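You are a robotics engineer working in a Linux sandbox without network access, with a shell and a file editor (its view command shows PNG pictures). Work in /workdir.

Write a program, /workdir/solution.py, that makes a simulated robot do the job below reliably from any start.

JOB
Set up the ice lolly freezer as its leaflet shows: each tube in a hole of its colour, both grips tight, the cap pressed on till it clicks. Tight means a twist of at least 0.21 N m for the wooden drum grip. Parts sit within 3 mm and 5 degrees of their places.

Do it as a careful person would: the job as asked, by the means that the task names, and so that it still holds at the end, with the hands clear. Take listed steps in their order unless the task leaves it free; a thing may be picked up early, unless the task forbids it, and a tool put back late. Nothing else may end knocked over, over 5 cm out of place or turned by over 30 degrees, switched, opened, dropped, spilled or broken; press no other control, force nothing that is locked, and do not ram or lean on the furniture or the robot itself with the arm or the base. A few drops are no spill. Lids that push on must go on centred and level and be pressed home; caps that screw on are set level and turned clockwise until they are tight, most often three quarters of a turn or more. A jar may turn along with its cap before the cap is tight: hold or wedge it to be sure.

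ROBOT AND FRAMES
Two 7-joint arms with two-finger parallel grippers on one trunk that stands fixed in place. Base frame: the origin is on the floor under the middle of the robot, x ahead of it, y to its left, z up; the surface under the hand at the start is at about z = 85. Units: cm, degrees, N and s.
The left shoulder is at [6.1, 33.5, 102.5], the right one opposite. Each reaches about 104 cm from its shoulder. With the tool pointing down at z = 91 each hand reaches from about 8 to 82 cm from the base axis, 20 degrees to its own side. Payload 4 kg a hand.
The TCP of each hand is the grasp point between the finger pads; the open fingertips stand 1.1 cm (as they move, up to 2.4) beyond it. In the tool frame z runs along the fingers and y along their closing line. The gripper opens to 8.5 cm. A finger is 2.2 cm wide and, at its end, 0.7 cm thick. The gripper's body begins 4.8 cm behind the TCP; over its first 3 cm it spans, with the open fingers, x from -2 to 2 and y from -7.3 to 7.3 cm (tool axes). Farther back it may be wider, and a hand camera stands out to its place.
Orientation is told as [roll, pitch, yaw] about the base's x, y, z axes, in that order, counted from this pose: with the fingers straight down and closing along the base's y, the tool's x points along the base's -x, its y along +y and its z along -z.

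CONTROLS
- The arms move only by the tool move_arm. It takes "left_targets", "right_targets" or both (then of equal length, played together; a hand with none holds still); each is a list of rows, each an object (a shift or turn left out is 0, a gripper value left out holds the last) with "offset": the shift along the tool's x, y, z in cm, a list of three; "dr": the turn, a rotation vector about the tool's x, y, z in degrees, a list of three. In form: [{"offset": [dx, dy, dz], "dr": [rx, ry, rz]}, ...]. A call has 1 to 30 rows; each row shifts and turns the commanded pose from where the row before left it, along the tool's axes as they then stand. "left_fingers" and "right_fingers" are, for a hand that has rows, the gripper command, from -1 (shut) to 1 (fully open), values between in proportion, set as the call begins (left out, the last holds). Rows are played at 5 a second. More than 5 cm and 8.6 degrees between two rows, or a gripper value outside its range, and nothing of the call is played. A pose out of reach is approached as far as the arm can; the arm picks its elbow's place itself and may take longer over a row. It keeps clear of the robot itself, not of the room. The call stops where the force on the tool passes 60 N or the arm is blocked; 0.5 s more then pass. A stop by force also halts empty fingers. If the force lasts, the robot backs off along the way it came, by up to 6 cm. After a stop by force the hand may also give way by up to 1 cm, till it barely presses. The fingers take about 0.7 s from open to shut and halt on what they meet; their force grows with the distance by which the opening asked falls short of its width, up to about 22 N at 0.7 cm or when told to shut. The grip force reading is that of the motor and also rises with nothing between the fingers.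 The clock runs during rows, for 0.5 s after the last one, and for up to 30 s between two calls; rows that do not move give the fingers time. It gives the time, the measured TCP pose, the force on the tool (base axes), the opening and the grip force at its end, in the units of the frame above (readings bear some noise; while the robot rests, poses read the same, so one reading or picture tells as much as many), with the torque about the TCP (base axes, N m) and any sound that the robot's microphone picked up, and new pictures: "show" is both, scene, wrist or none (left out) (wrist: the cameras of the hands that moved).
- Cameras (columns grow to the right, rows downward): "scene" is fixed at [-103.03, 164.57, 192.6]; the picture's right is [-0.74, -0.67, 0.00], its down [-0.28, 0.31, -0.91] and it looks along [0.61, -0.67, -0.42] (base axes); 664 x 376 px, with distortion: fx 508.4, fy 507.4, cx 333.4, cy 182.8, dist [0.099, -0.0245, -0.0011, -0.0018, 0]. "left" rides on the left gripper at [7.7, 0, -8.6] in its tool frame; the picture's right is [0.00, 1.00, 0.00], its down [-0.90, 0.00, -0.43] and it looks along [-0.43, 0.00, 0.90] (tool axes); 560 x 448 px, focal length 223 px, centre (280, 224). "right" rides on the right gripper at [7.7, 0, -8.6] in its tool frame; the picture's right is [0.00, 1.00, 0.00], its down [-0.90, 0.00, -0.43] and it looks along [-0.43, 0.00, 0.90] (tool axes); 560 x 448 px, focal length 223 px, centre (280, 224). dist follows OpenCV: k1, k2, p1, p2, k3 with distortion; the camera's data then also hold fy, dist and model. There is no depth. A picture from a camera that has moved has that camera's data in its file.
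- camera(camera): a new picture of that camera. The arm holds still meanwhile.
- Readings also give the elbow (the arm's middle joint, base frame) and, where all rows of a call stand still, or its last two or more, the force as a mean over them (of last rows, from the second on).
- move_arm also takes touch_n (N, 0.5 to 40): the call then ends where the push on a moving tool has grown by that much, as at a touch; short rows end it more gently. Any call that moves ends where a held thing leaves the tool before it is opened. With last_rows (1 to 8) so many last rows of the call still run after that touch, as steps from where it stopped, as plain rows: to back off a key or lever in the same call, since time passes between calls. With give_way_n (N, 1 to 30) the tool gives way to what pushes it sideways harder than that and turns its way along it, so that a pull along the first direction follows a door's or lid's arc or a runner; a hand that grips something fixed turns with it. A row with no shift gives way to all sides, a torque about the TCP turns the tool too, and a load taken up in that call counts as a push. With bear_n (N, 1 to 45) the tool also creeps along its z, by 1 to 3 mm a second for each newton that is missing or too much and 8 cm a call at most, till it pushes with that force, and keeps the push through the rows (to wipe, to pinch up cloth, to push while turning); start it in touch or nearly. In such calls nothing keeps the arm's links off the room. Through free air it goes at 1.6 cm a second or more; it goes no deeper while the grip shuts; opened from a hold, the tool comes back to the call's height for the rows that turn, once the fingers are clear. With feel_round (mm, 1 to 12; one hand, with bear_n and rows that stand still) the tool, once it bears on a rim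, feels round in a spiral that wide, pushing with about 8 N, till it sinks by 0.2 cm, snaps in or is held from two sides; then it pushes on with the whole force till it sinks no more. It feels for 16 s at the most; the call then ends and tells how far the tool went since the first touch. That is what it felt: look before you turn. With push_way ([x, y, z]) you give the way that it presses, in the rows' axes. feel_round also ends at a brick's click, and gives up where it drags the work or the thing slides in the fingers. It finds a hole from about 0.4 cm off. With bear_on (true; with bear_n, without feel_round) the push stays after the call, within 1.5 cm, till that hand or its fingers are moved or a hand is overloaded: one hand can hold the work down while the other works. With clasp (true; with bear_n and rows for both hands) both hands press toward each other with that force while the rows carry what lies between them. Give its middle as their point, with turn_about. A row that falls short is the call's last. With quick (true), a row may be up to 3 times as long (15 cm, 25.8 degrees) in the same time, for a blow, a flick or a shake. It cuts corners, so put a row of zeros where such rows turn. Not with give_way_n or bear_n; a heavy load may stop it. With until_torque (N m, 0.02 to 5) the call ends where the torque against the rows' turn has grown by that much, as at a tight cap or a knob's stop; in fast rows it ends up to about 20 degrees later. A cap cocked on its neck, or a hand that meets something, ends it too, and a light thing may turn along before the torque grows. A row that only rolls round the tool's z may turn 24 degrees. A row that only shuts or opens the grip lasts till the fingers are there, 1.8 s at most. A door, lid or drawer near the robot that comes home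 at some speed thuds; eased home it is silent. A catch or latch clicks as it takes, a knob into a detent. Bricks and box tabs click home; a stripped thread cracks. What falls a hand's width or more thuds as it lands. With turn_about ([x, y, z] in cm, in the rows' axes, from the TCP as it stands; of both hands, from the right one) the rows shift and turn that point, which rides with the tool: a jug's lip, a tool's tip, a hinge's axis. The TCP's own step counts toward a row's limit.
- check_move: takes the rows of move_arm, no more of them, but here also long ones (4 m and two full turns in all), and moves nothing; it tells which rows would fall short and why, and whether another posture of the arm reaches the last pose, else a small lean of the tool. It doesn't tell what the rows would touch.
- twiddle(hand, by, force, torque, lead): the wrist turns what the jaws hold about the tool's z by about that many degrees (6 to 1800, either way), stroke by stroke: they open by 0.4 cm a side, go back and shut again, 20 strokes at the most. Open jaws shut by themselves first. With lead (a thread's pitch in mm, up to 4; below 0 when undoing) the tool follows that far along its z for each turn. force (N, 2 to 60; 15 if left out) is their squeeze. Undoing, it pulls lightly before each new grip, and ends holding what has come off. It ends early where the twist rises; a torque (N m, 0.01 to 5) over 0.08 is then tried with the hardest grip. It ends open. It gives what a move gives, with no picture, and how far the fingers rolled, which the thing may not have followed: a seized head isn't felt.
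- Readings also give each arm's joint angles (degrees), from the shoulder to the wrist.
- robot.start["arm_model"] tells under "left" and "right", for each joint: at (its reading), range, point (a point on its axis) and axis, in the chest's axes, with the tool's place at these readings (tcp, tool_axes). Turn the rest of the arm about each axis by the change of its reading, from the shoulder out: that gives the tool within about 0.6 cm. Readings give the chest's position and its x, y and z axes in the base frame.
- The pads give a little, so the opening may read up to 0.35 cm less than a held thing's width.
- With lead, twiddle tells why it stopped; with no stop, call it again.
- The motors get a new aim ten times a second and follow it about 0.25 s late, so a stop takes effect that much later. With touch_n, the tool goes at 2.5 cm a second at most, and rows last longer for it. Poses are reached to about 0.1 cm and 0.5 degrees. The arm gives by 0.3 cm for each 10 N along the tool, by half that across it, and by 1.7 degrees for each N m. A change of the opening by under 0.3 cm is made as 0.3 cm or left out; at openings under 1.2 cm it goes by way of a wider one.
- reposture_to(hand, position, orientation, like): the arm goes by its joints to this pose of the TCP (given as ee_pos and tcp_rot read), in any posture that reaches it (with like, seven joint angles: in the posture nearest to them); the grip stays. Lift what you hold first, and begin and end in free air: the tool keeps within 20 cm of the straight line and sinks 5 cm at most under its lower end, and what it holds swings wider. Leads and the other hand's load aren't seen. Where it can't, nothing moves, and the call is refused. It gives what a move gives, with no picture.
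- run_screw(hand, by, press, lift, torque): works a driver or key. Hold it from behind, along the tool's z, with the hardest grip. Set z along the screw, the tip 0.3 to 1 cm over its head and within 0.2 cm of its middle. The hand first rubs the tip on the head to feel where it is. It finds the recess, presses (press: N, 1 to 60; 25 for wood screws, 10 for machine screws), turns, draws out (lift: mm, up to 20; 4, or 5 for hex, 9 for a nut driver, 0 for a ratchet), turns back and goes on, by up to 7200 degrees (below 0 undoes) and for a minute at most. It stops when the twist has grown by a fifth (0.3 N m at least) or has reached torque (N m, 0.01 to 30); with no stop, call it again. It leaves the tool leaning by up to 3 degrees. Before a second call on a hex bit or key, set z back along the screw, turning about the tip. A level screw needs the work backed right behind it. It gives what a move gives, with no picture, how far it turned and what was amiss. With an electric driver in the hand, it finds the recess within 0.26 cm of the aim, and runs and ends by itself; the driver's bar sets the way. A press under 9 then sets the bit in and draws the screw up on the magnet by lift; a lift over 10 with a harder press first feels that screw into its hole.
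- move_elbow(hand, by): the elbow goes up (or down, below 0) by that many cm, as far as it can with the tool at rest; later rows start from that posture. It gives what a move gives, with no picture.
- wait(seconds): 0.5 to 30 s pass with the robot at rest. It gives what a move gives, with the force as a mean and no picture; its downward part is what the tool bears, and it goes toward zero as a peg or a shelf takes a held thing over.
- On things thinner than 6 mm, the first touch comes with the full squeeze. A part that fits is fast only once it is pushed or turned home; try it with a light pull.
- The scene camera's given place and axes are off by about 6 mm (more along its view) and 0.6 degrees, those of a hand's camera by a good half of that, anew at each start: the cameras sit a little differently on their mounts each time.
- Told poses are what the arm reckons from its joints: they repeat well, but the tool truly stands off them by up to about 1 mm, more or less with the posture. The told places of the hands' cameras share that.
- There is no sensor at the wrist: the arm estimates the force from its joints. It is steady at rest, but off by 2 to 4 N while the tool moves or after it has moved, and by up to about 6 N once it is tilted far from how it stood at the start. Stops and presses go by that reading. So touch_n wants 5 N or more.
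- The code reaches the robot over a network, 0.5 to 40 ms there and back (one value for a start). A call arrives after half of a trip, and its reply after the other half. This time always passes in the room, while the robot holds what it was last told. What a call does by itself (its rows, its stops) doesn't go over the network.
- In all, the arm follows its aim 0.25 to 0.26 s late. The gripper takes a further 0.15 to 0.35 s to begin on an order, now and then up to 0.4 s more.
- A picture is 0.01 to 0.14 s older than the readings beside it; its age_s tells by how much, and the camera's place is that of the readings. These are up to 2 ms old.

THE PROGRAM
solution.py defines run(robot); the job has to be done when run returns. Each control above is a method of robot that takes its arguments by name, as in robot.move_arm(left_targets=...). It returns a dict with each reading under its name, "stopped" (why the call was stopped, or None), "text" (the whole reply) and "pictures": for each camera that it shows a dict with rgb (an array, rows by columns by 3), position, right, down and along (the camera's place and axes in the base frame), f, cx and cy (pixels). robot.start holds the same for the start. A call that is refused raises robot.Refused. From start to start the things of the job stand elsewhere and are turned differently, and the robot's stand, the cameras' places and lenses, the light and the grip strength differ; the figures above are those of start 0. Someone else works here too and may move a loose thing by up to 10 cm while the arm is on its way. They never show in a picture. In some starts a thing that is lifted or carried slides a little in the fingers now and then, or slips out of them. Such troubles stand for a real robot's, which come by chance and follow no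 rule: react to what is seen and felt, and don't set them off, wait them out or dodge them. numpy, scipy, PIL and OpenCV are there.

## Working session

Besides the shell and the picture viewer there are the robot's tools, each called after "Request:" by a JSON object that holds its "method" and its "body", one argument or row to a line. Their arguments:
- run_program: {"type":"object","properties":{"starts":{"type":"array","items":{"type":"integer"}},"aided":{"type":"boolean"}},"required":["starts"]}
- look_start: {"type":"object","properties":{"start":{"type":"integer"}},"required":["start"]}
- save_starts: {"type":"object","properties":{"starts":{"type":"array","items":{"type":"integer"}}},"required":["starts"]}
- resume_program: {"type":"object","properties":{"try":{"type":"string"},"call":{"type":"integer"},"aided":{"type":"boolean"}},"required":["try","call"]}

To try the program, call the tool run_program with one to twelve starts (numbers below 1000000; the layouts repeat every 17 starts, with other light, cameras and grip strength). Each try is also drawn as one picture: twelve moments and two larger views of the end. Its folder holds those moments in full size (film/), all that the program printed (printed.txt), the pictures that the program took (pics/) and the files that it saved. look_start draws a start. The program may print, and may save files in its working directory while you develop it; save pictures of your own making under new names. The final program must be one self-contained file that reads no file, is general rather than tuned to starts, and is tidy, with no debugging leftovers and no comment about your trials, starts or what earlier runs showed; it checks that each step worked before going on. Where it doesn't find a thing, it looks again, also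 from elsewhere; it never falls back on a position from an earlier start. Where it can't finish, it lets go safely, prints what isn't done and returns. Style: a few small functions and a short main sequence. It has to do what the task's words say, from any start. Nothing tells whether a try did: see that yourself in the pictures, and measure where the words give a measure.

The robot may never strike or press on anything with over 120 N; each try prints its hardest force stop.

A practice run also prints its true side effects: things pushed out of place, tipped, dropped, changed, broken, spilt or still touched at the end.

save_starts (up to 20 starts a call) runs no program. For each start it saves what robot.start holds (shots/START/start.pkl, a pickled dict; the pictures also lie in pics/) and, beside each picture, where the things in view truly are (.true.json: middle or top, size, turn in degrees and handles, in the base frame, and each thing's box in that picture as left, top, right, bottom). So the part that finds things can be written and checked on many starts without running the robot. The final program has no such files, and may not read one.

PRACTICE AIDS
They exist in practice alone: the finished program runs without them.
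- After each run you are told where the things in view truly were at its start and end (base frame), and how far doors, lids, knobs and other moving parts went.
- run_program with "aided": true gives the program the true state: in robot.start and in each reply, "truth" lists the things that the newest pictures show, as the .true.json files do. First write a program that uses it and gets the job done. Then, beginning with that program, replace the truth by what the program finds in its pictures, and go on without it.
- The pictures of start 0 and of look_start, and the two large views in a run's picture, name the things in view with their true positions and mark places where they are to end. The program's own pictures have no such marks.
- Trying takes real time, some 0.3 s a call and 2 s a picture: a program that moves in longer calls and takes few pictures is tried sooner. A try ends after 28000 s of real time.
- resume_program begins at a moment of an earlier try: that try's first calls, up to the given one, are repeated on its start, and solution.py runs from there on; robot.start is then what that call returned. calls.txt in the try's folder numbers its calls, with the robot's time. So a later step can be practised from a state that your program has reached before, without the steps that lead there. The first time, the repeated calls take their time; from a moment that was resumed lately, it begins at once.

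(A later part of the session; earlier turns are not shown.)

View /workdir/v/left_0.png

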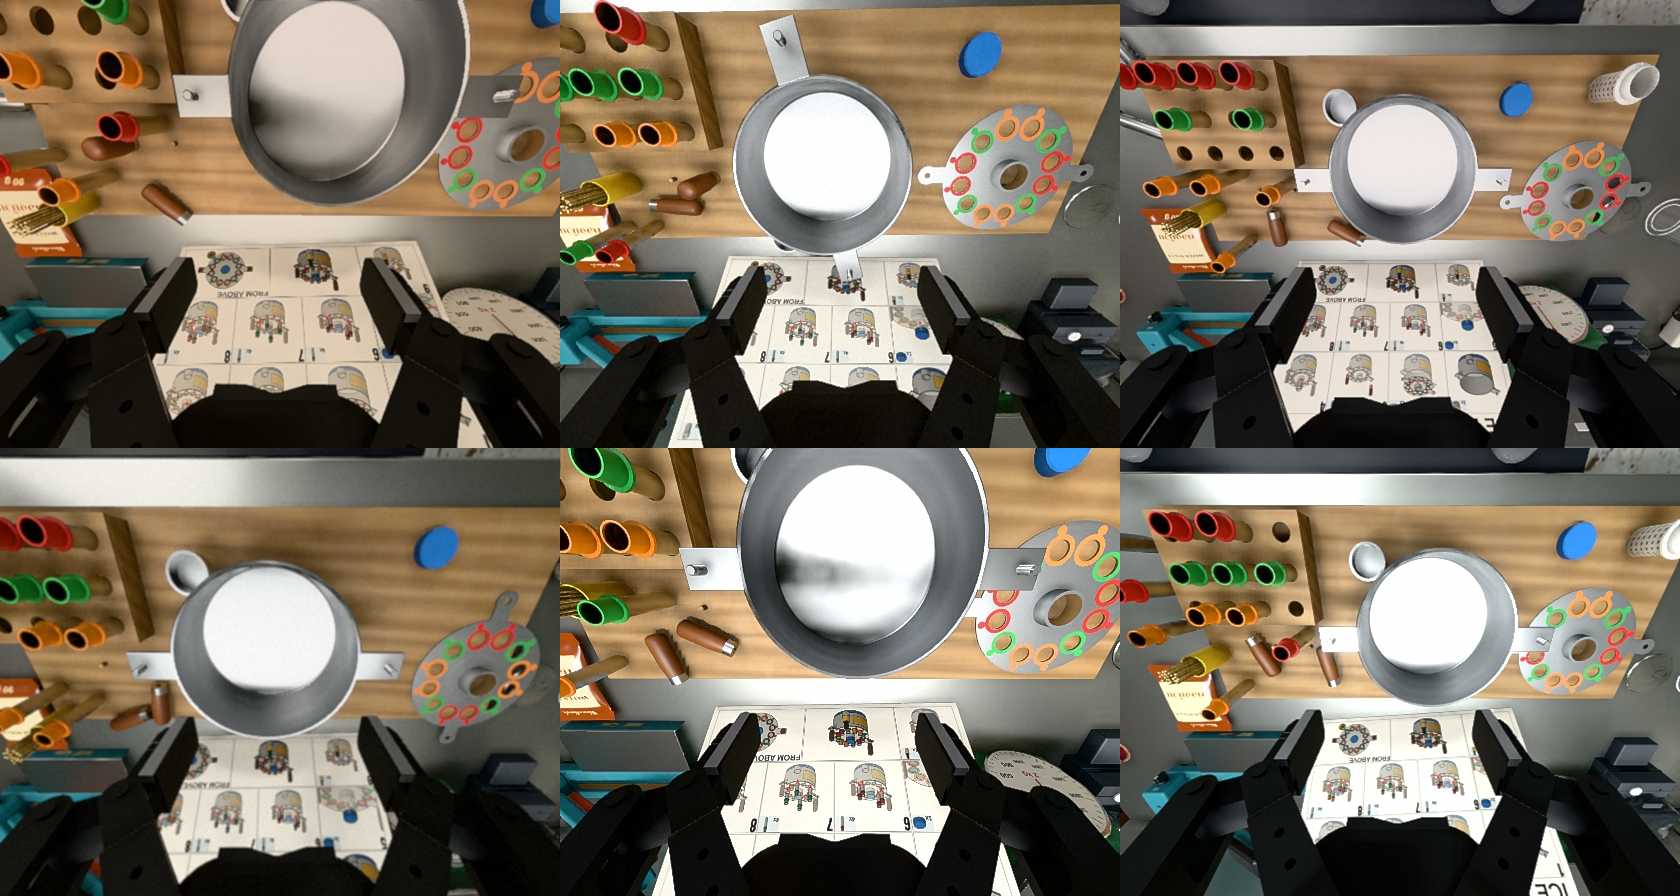

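View /workdir/v/right_0.png

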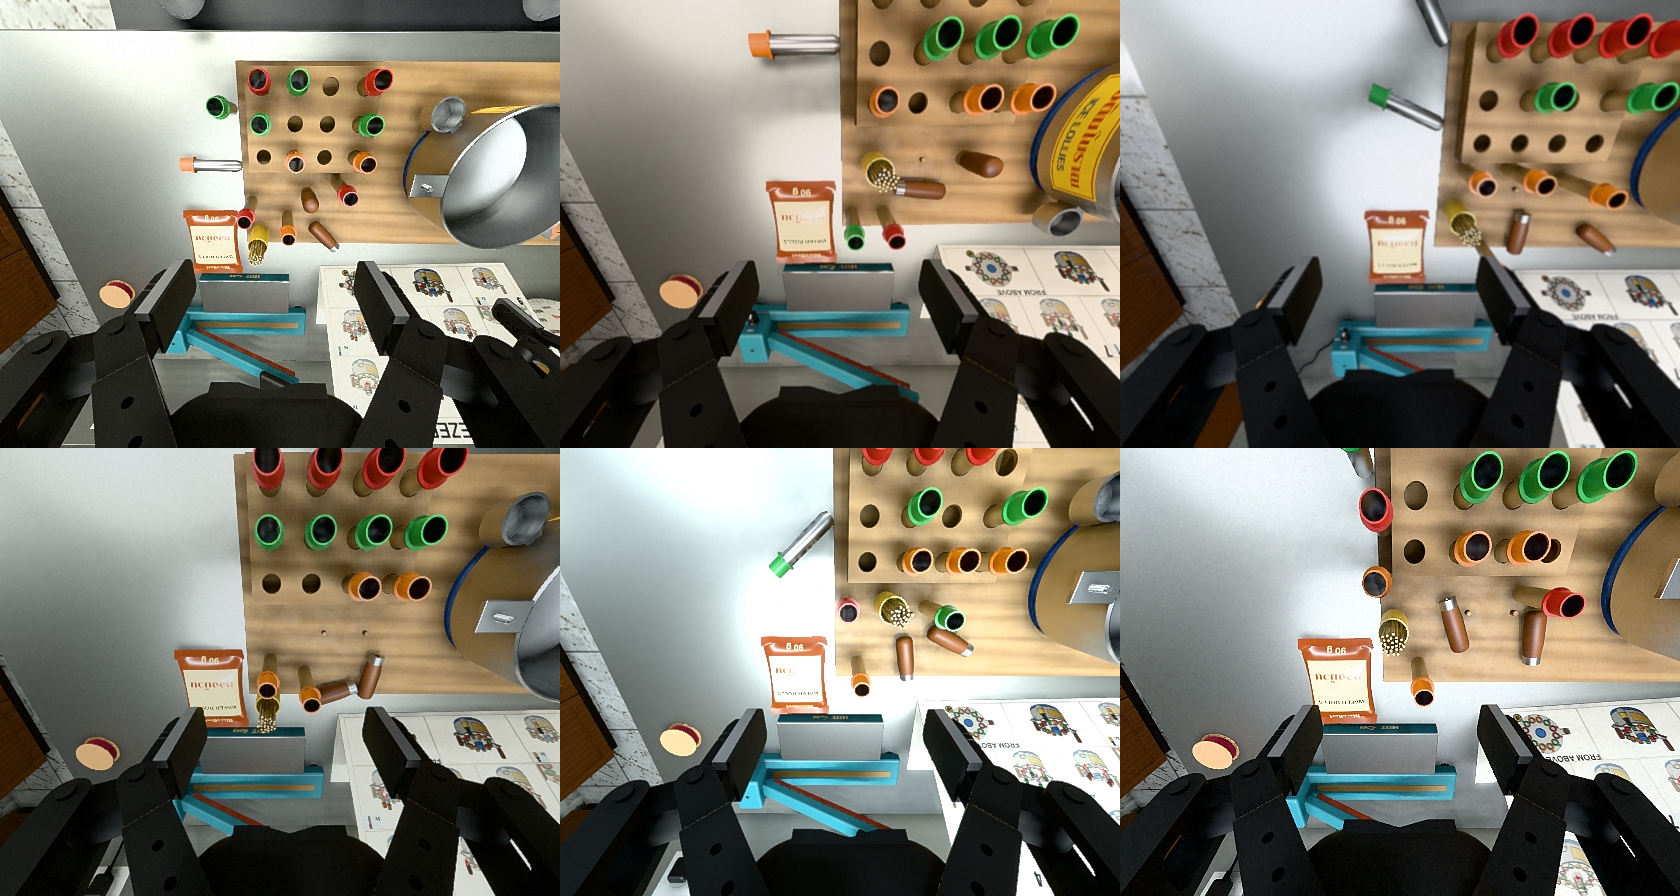

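View /workdir/v/left_6.png

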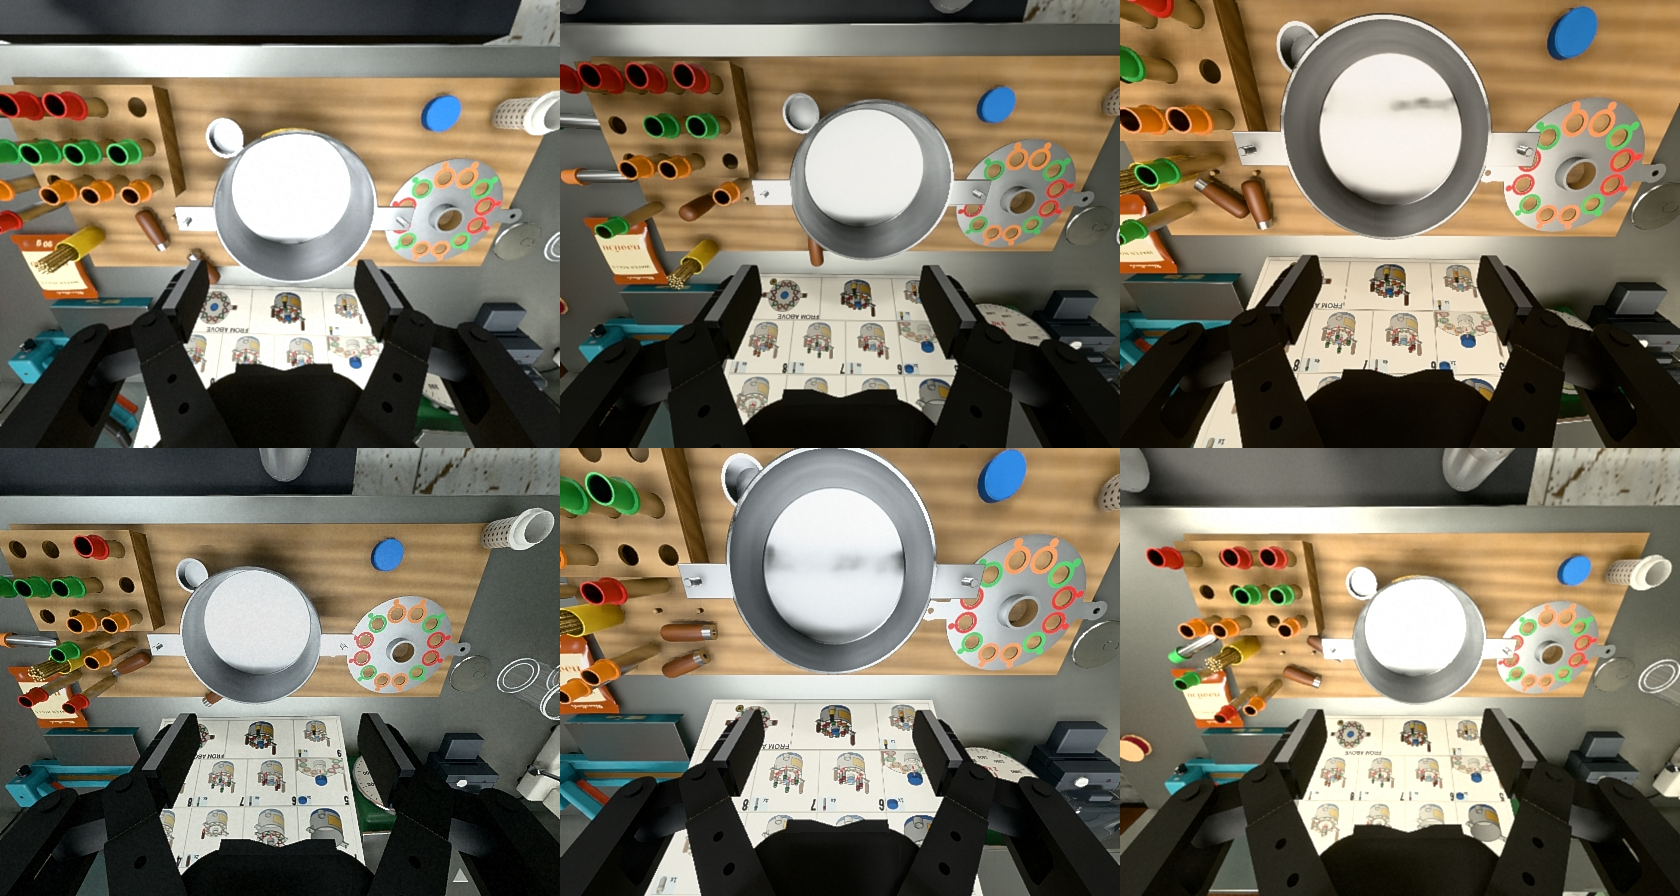

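View /workdir/v/right_6.png

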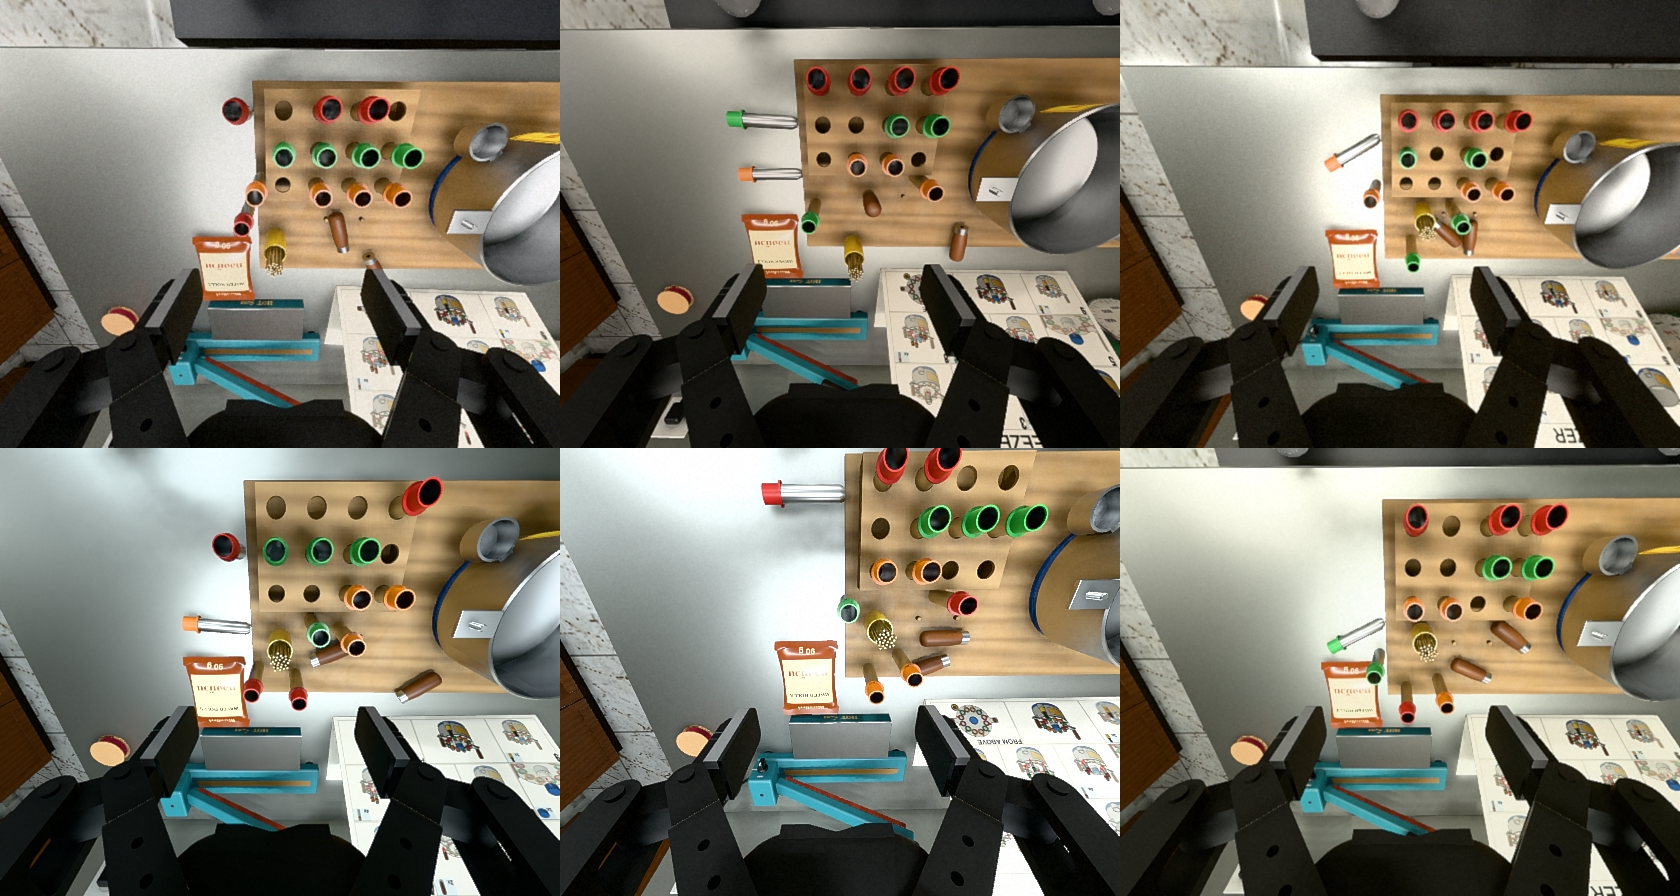

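View /workdir/v/left_12.png

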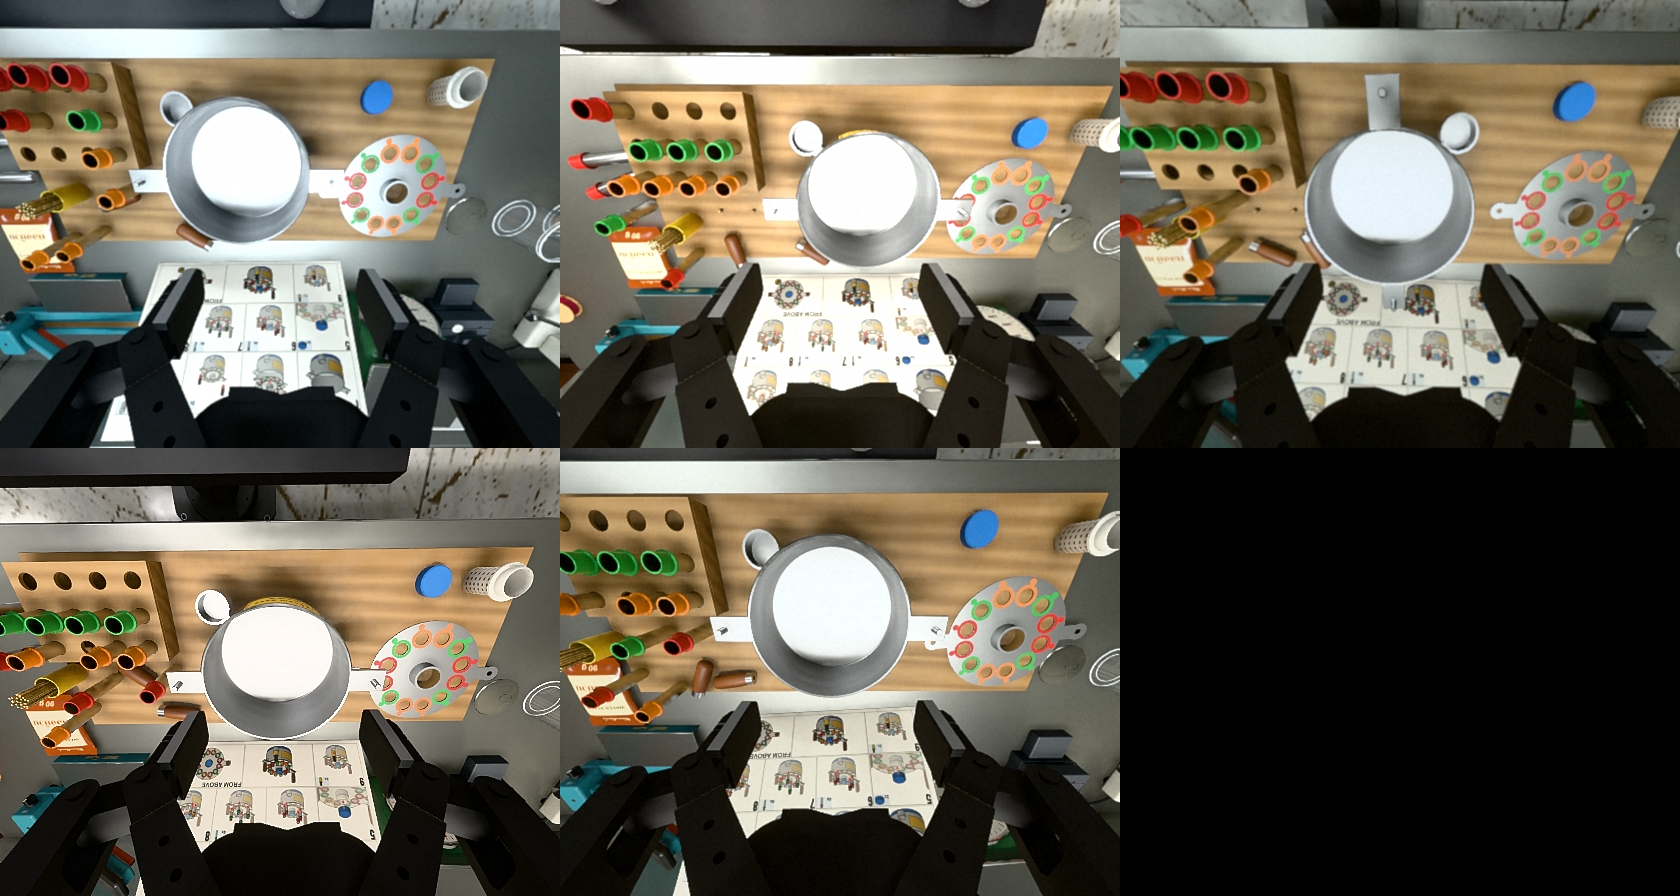

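View /workdir/v/right_12.png

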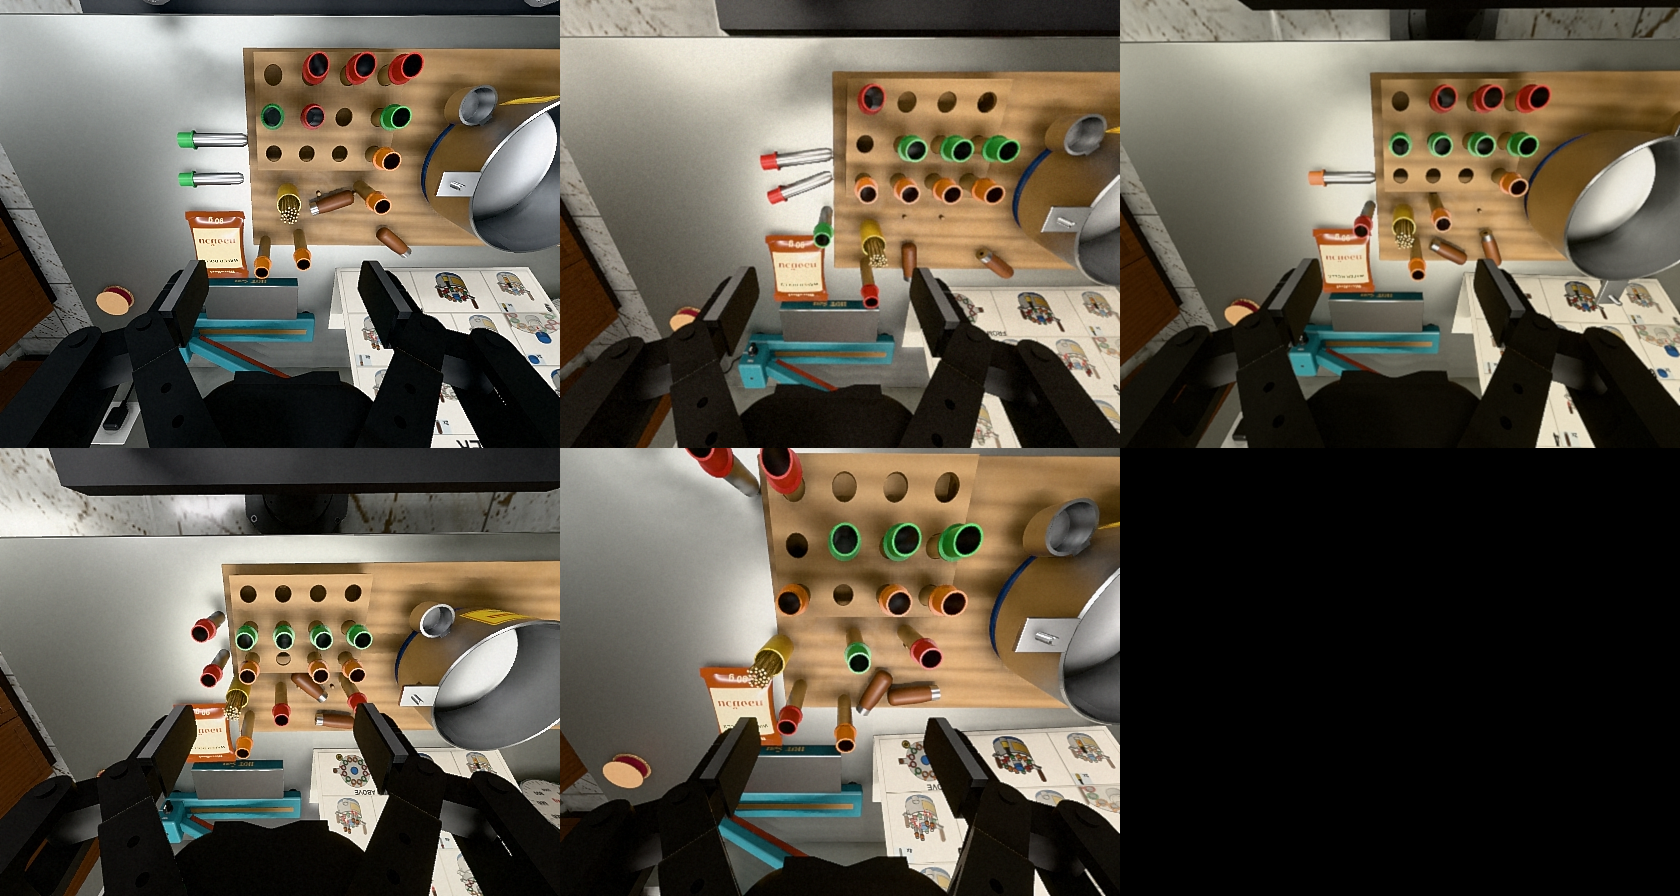

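View /workdir/v/scene_0.png

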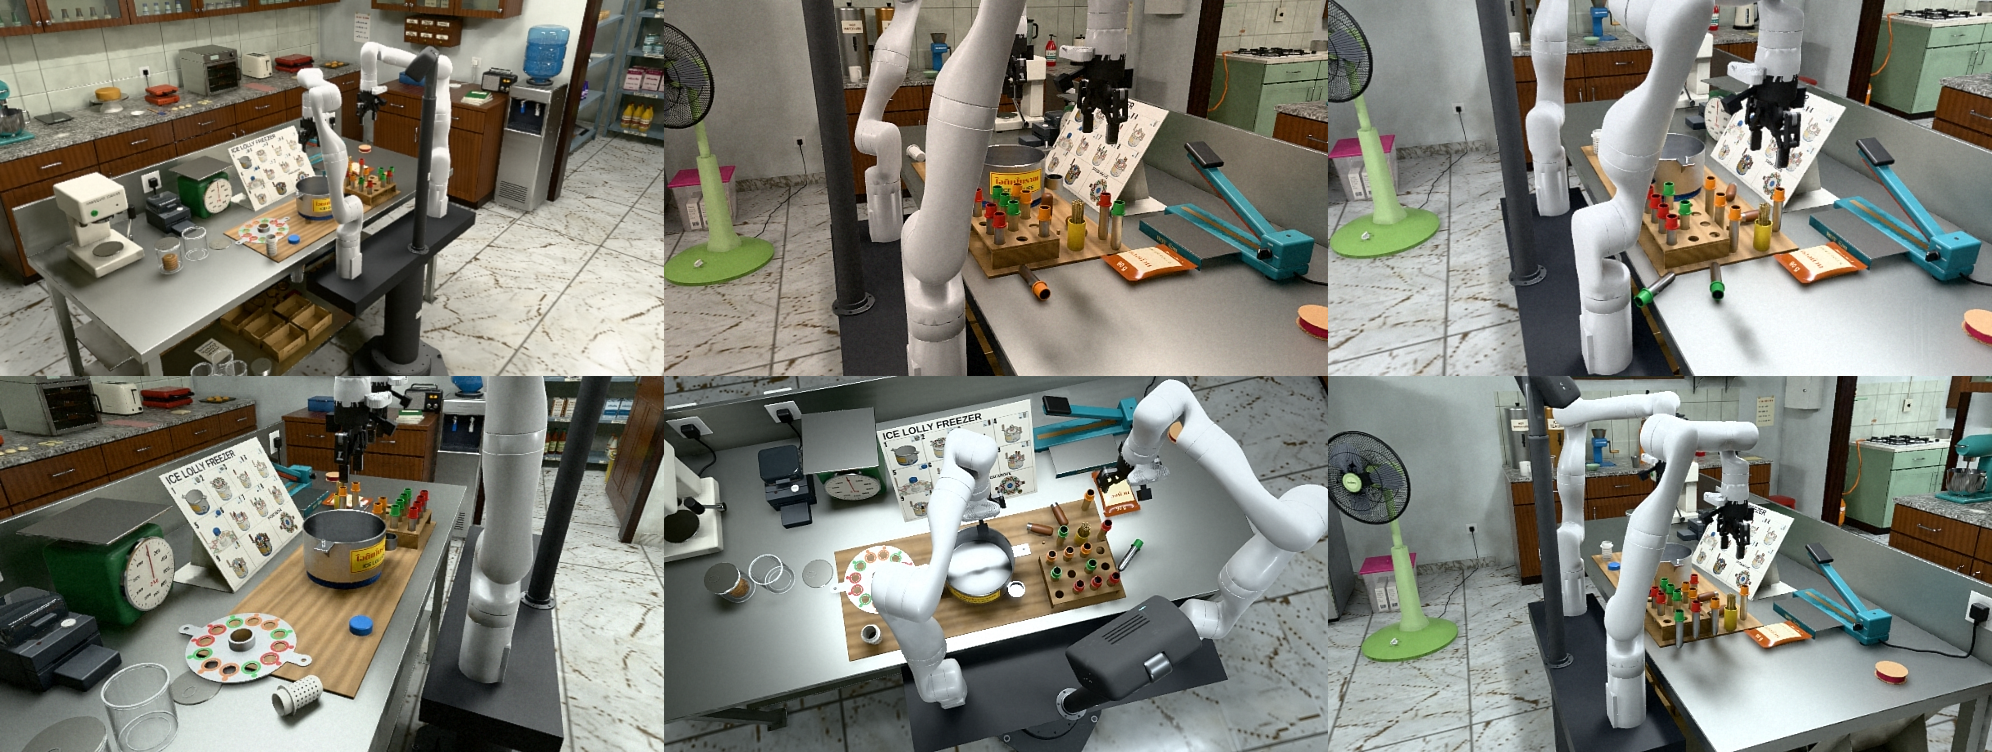

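```bash
cd /workdir; cat > base.py <<'E'
import numpy as np, cv2, pickle, time
from scipy.spatial.transform import Rotation as Rot
R0=np.diag([-1.,1.,-1.])
def rot(r=0,p=0,y=0): return Rot.from_euler('xyz',[r,p,y],degrees=True).as_matrix()@R0
def rpy(R): return Rot.from_matrix(R@R0).as_euler('xyz',degrees=True)
class Arm:
    def __init__(s,robot,side):
        s.r=robot; s.side=side; s.take(robot.start); s.sync()
    def take(s,rep):
        s.rep=rep; s.p=np.array(rep[s.side+'_ee_pos'],float); s.R=rot(*rep[s.side+'_tcp_rot'])
    def sync(s): s.cp,s.cR=s.p.copy(),s.R.copy()
    def rows(s,p,R,step=4.5,turn=8):
        p0,Ra=s.p,s.R
        rv=Rot.from_matrix(Ra.T@R).as_rotvec()
        n=int(max(1,np.ceil(np.linalg.norm(p-p0)/step),np.ceil(np.degrees(np.linalg.norm(rv))/turn)))
        out=[];Rc=Ra
        for i in range(n):
            out.append({'offset':(Rc.T@(p-p0)/n).tolist(),'dr':np.degrees(rv/n).tolist()})
            Rc=Rc@Rot.from_rotvec(rv/n).as_matrix()
        return out
    def go(s,p=None,R=None,step=4.5,turn=8,fingers=None,quiet=False,**kw):
        p=s.p if p is None else np.array(p,float); R=s.R if R is None else R
        rows=s.rows(p,R,step,turn)
        if fingers is not None: kw[s.side+'_fingers']=fingers
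        for i in range(0,len(rows),30):
            rep=s.r.move_arm(**{s.side+'_targets':rows[i:i+30]},**kw); s.take(rep)
            if rep['stopped']: break
        if not quiet: print(s.side,'go',p.round(2),rpy(R).round(1),'->',s.p,rpy(s.R).round(1),'F',rep[s.side+'_contact_force'],'w',rep[s.side+'_gripper_width'],'q',rep[s.side+'_joint angles'],rep['stopped'])
        return rep
    def pic(s):
        return s.r.camera(camera=s.side)['pictures'][s.side]
E
cat base.py > solution.py; cat >> solution.py <<'E'
def run(robot):
    L=Arm(robot,'left'); Rr=Arm(robot,'right')
    Rr.go([34,-30,120])
    L.go([45,20,120])
    R=rot(0,-50,0)
    L.go([52,20,118],R)
    print(L.rep['text'])
    L.pic()
    for x,z in [(62,118),(57,109)]:
        for y in [33,22,11,2]:
            L.go([x,y,z],R); L.pic()
    L.go([45,20,120],rot())
E
```

```text
(no output)
```

Request:
{"method": "run_program", "body": {
  "starts": [0]
}}

```text
start 0: the program ran to its end; ended at 21 s after 21 calls; force stops 0; side effects: none; picture: runs/003_start0/film.png
truly, at the start (base frame, cm): ice lolly drum middle [34.9, 18.0, 92.9], turned -90.0 degrees; tube plate middle [40.5, 46.0, 86.9], turned -90.0 degrees; red lolly tube middle [23.0, -2.5, 91.3], turned -90.0 degrees; green lolly tube middle [28.0, -2.5, 91.3], turned -90.0 degrees; orange lolly tube middle [33.0, -2.5, 91.3], turned -90.0 degrees; orange lolly tube middle [45.0, -13.3, 91.3], turned -94.0 degrees; green lolly tube middle [25.9, -23.2, 90.5], turned -41.0 degrees; red lolly tube middle [38.0, -4.2, 91.3], turned -137.0 degrees; red lolly tube middle [42.0, -20.3, 91.3], turned -124.0 degrees; green lolly tube middle [23.0, -12.5, 91.3], turned 73.0 degrees; orange lolly tube middle [33.0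, -12.5, 91.3], turned -90.0 degrees; orange lolly tube middle [35.2, -27.5, 86.3], turned 179.0 degrees; green lolly tube middle [28.0, -17.5, 91.3], turned -90.0 degrees; red lolly tube middle [23.0, -17.5, 91.3], turned -90.0 degrees; salt basket middle [24.7, 55.9, 89.6], turned -176.0 degrees; yellow stick cup middle [49.2, -18.9, 91.3], turned 37.0 degrees
truly, at the end (base frame, cm): ice lolly drum middle [34.9, 18.0, 92.9], turned -90.0 degrees; tube plate middle [40.5, 46.0, 86.9], turned -90.0 degrees; red lolly tube middle [23.0, -2.5, 91.3], turned -90.0 degrees; green lolly tube middle [28.0, -2.5, 91.3], turned -90.0 degrees; orange lolly tube middle [33.0, -2.5, 91.3], turned -90.0 degrees; orange lolly tube middle [45.0, -13.3, 91.3], turned -94.0 degrees; green lolly tube middle [25.9, -23.2, 90.5], turned -41.0 degrees; red lolly tube middle [38.0, -4.2, 91.3], turned -137.0 degrees; red lolly tube middle [42.0, -20.3, 91.3], turned -124.0 degrees; green lolly tube middle [23.0, -12.5, 91.3], turned 73.0 degrees; orange lolly tube middle [33.0, -12.5, 91.3], turned -90.0 degrees; orange lolly tube middle [35.2, -27.5, 86.3], turned 179.0 degrees; green lolly tube middle [28.0, -17.5, 91.3], turned -90.0 degrees; red lolly tube middle [23.0, -17.5, 91.3], turned -90.0 degrees; salt basket middle [24.7, 55.9, 89.6], turned -176.0 degrees; yellow stick cup middle [49.2, -18.9, 91.3], turned 37.0 degrees
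2 -0.2  0.1] F [-0.8, -0.2, -1.5] w 8.51 q [2.8, 16.1, -23.7, 60.4, 6.6, 104.5, 155.9] None
left go [ 52.  20. 118.] [  0. -50.   0.] -> [ 51.95  19.96 117.98] [  0.6 -49.6  -0.6] F [-1.0, -0.2, -1.1] w 8.51 q [-0.7, -6.8, -26.5, 107.4, 30.0, 36.6, 136.0] None
time: 5.1
left_ee_pos: [51.95, 19.96, 117.98]
left_tcp_rot: [0.6, -49.6, -0.6]
left_contact_force: [-1.0, -0.2, -1.1]
left_torque: [0.11, -0.35, 0.14]
left_gripper_width: 8.51
left_finger_force: 0.0
left_joint angles: [-0.7, -6.8, -26.5, 107.4, 30.0, 36.6, 136.0]
left_elbow: [0.7, 33.51, 144.18]
right_ee_pos: [34.06, -29.97, 120.0]
right_tcp_rot: [0.0, 0.1, 0.0]
right_contact_force: [-1.2, 0.8, 0.2]
right_torque: [-0.05, -0.12, 0.0]
right_gripper_width: 8.51
right_finger_force: 0.0
right_joint angles: [18.6, -3.8, 11.4, 81.8, 0.8, 102.0, 173.0]
right_elbow: [3.69, -34.39, 144.49]
left joints allow a turn about the tool's z of: [40.0, -360.0]
chest position: [0.01, -0.01, 102.49]
chest axes: [[1.0, 0.0, 0.0], [0.0, 1.0, 0.0], [0.0, 0.0, 1.0]]
left go [ 62.  33. 118.] [  0. -50.   0.] -> [ 62.02  33.04 117.89] [ -0.4 -50.3   0.3] F [0.0, -1.7, -1.4] w 8.51 q [-36.6, 3.9, -38.5, 99.6, 6.1, 27.1, 175.1] None
left go [ 62.  22. 118.] [  0. -50.   0.] -> [ 61.99  22.01 118.11] [  0.2 -50.    0. ] F [0.9, -0.5, 1.9] w 8.51 q [-4.9, 5.9, -26.3, 96.4, 33.3, 34.4, 139.6] None
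left go [ 62.  11. 118.] [  0. -50.   0.] -> [ 62.02  10.95 117.96] [  0.1 -50.    0.1] F [-0.9, 0.6, 0.3] w 8.51 q [12.5, 13.4, -27.9, 88.6, 50.0, 46.9, 117.7] None
left go [ 62.   2. 118.] [  0. -50.   0.] -> [ 61.96   2.   118.  ] [ -0.2 -49.7   0.1] F [0.2, -0.9, 0.5] w 8.51 q [24.8, 21.4, -28.3, 78.1, 56.0, 57.4, 110.5] None
left go [ 57.  33. 109.] [  0. -50.   0.] -> [ 57.13  33.07 108.91] [  0.2 -50.2  -0.1] F [0.6, -2.6, 2.3] w 8.51 q [-34.9, 1.5, -35.0, 119.0, 4.2, 9.6, 176.6] None
left go [ 57.  22. 109.] [  0. -50.   0.] -> [ 57.05  21.95 109.01] [  0.2 -50.2   0. ] F [1.0, -0.1, -0.7] w 8.51 q [2.9, 3.8, -20.1, 116.2, 57.9, 22.0, 109.8] None
left go [ 57.  11. 109.] [  0. -50.   0.] -> [ 57.02  11.12 108.99] [  0.  -49.7  -0.1] F [0.9, -1.6, -0.6] w 8.51 q [16.9, 11.8, -25.6, 107.5, 65.2, 38.5, 94.5] None
left go [ 57.   2. 109.] [  0. -50.   0.] -> [ 57.01   1.94 108.99] [  0.1 -49.6   0. ] F [-0.1, -2.0, 0.5] w 8.51 q [28.2, 20.5, -27.6, 96.5, 67.1, 51.1, 89.4] None
left go [ 45.  20. 120.] [0. 0. 0.] -> [ 45.02  19.98 119.88] [-0.1 -0.4  0. ] F [-0.8, -1.5, 0.1] w 8.51 q [-13.1, 20.7, -52.9, 60.5, 17.2, 105.6, 146.9] None
```

```bash
cd /workdir; ls runs/003_start0 runs/003_start0/pics; cat runs/003_start0/calls.txt | head -30; python3 -c "
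import cv2,glob,numpy as np
fs=sorted(glob.glob('runs/003_start0/pics/*left.png'))
print(fs)
im=cv2.imread(fs[1] if len(fs)>9 else fs[0]); cv2.imwrite('v/a.png',cv2.resize(im[::-1,::-1],None,fx=2,fy=2,interpolation=cv2.INTER_CUBIC))
ims=[cv2.resize(cv2.imread(f)[::-1,::-1][130:,120:440],None,fx=1.5,fy=1.5,interpolation=cv2.INTER_CUBIC) for f in fs[-8:]]
cv2.imwrite('v/b.png',np.vstack([np.hstack(ims[:4]),np.hstack(ims[4:])]))
"
```

```text
runs/003_start0:
calls.txt
film
film.png
pics
printed.txt
solution.py

runs/003_start0/pics:
000_left.json
000_left.png
000_right.json
000_right.png
000_scene.json
000_scene.png
005_left.json
005_left.png
007_left.json
007_left.png
009_left.json
009_left.png
011_left.json
011_left.png
014_left.json
014_left.png
016_left.json
016_left.png
019_left.json
019_left.png
021_left.json
021_left.png
023_left.json
023_left.png
1 2.1 s move_arm
2 3.2 s move_arm
3 5.1 s move_arm
4 5.1 s camera
5 7.5 s move_arm
6 7.5 s camera
7 8.6 s move_arm
8 8.6 s camera
9 9.8 s move_arm
10 9.8 s camera
11 10.7 s move_arm
12 10.7 s camera
13 13.8 s move_arm
14 13.8 s camera
15 15.7 s move_arm
16 15.7 s camera
17 17.6 s move_arm
18 17.6 s camera
19 18.7 s move_arm
20 18.7 s camera
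21 21.5 s move_arm
['runs/003_start0/pics/000_left.png', 'runs/003_start0/pics/005_left.png', 'runs/003_start0/pics/007_left.png', 'runs/003_start0/pics/009_left.png', 'runs/003_start0/pics/011_left.png', 'runs/003_start0/pics/014_left.png', 'runs/003_start0/pics/016_left.png', 'runs/003_start0/pics/019_left.png', 'runs/003_start0/pics/021_left.png', 'runs/003_start0/pics/023_left.png']
```

View /workdir/v/a.png

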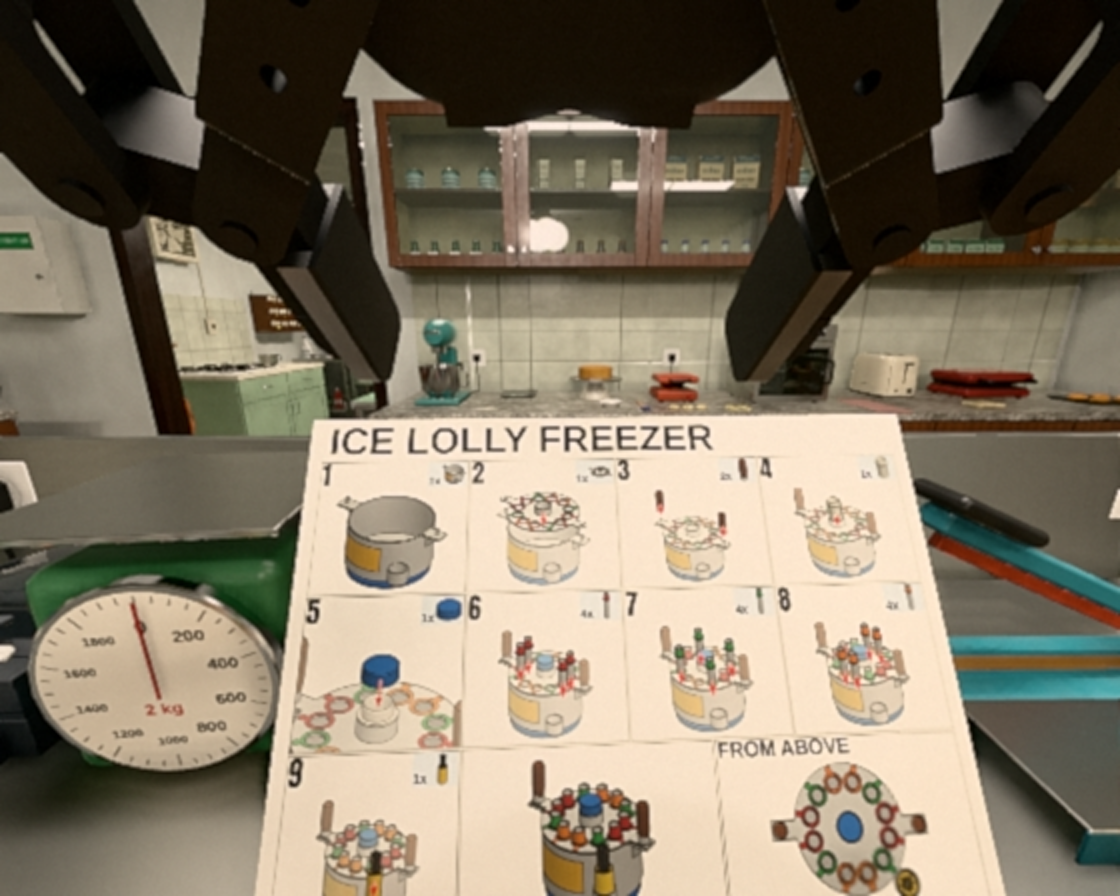

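View /workdir/v/b.png

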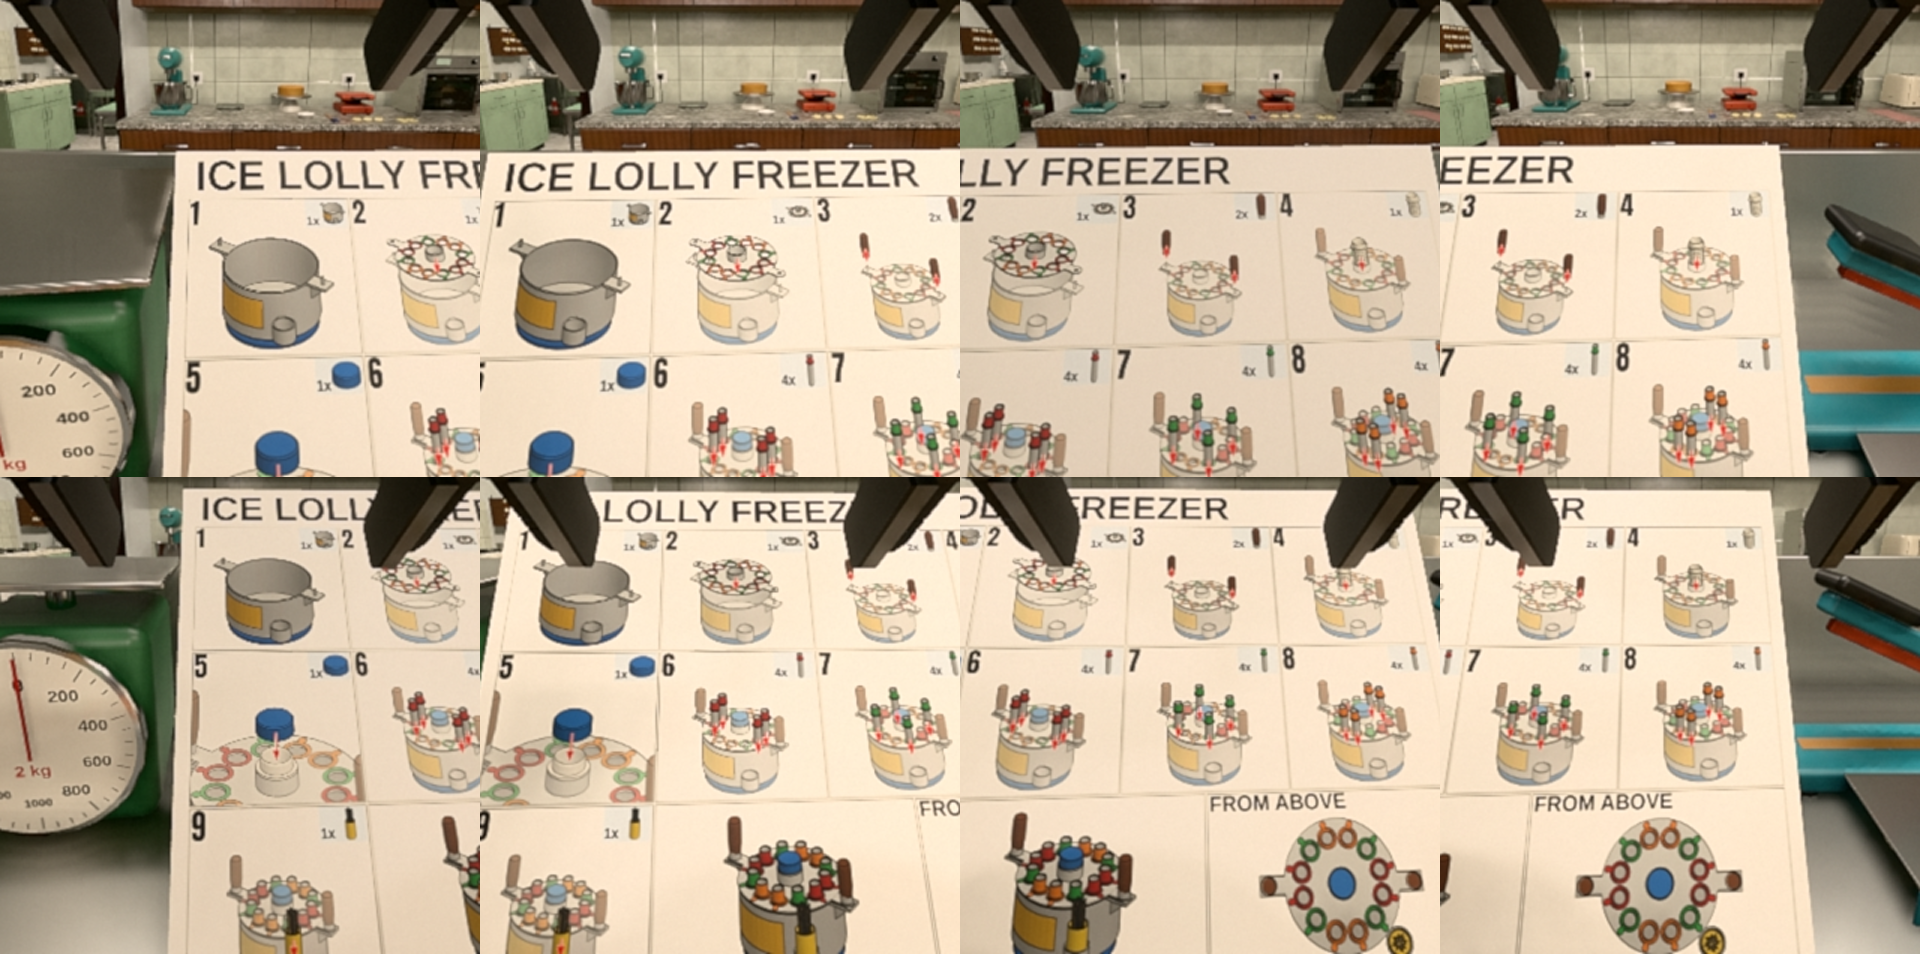

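```bash
cd /workdir; cat base.py > solution.py; cat >> solution.py <<'E'
def run(robot):
    L=Arm(robot,'left'); Rr=Arm(robot,'right')
    pics={}
    def shot(A,name,p,R=None):
        A.go(p,rot() if R is None else R,quiet=True)
        robot.wait(seconds=0.5)
        rep=robot.camera(camera=A.side); A.take(rep)
        pics[name]=(rep['pictures'][A.side],A.p,A.R)
    Rr.go([34,-30,120])
    L.go([48,46,112])
    shot(L,'plate_hi',[48,46,104])
    shot(L,'plate_lo',[48,46,94])
    shot(L,'plate_ear',[48,58,91])
    shot(L,'plate_side',[36,46,93],rot(0,-25,0))
    L.go([36,46,100],rot())
    shot(L,'cap',[31.5,42,97])
    shot(L,'basket',[32,56,98])
    shot(L,'basket2',[32,46,97])
    L.go([40,46,106],rot())
    shot(L,'capside',[33,47,97],rot(-35,0,0))
    L.go([40,46,110],rot())
    shot(L,'stud',[42.6,30,103])
    shot(L,'stud2',[36,34,103])
    shot(L,'drum',[42.6,18,112])
    shot(L,'holder',[34,8,104])
    shot(L,'leaf',[52,18,106],rot(0,-25,0))
    L.go([45,35,120],rot())
    shot(Rr,'rack',[36,-10,110])
    shot(Rr,'grips',[50,-9,101])
    shot(Rr,'grips2',[43,-9,101])
    shot(Rr,'cup',[45,-19,101])
    shot(Rr,'lying',[43,-30,101])
    shot(Rr,'lying2',[42.9,-30,92])
    Rr.go([34,-30,120])
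    pickle.dump(pics,open('geo.pkl','wb'))
E
```

```text
(no output)
```

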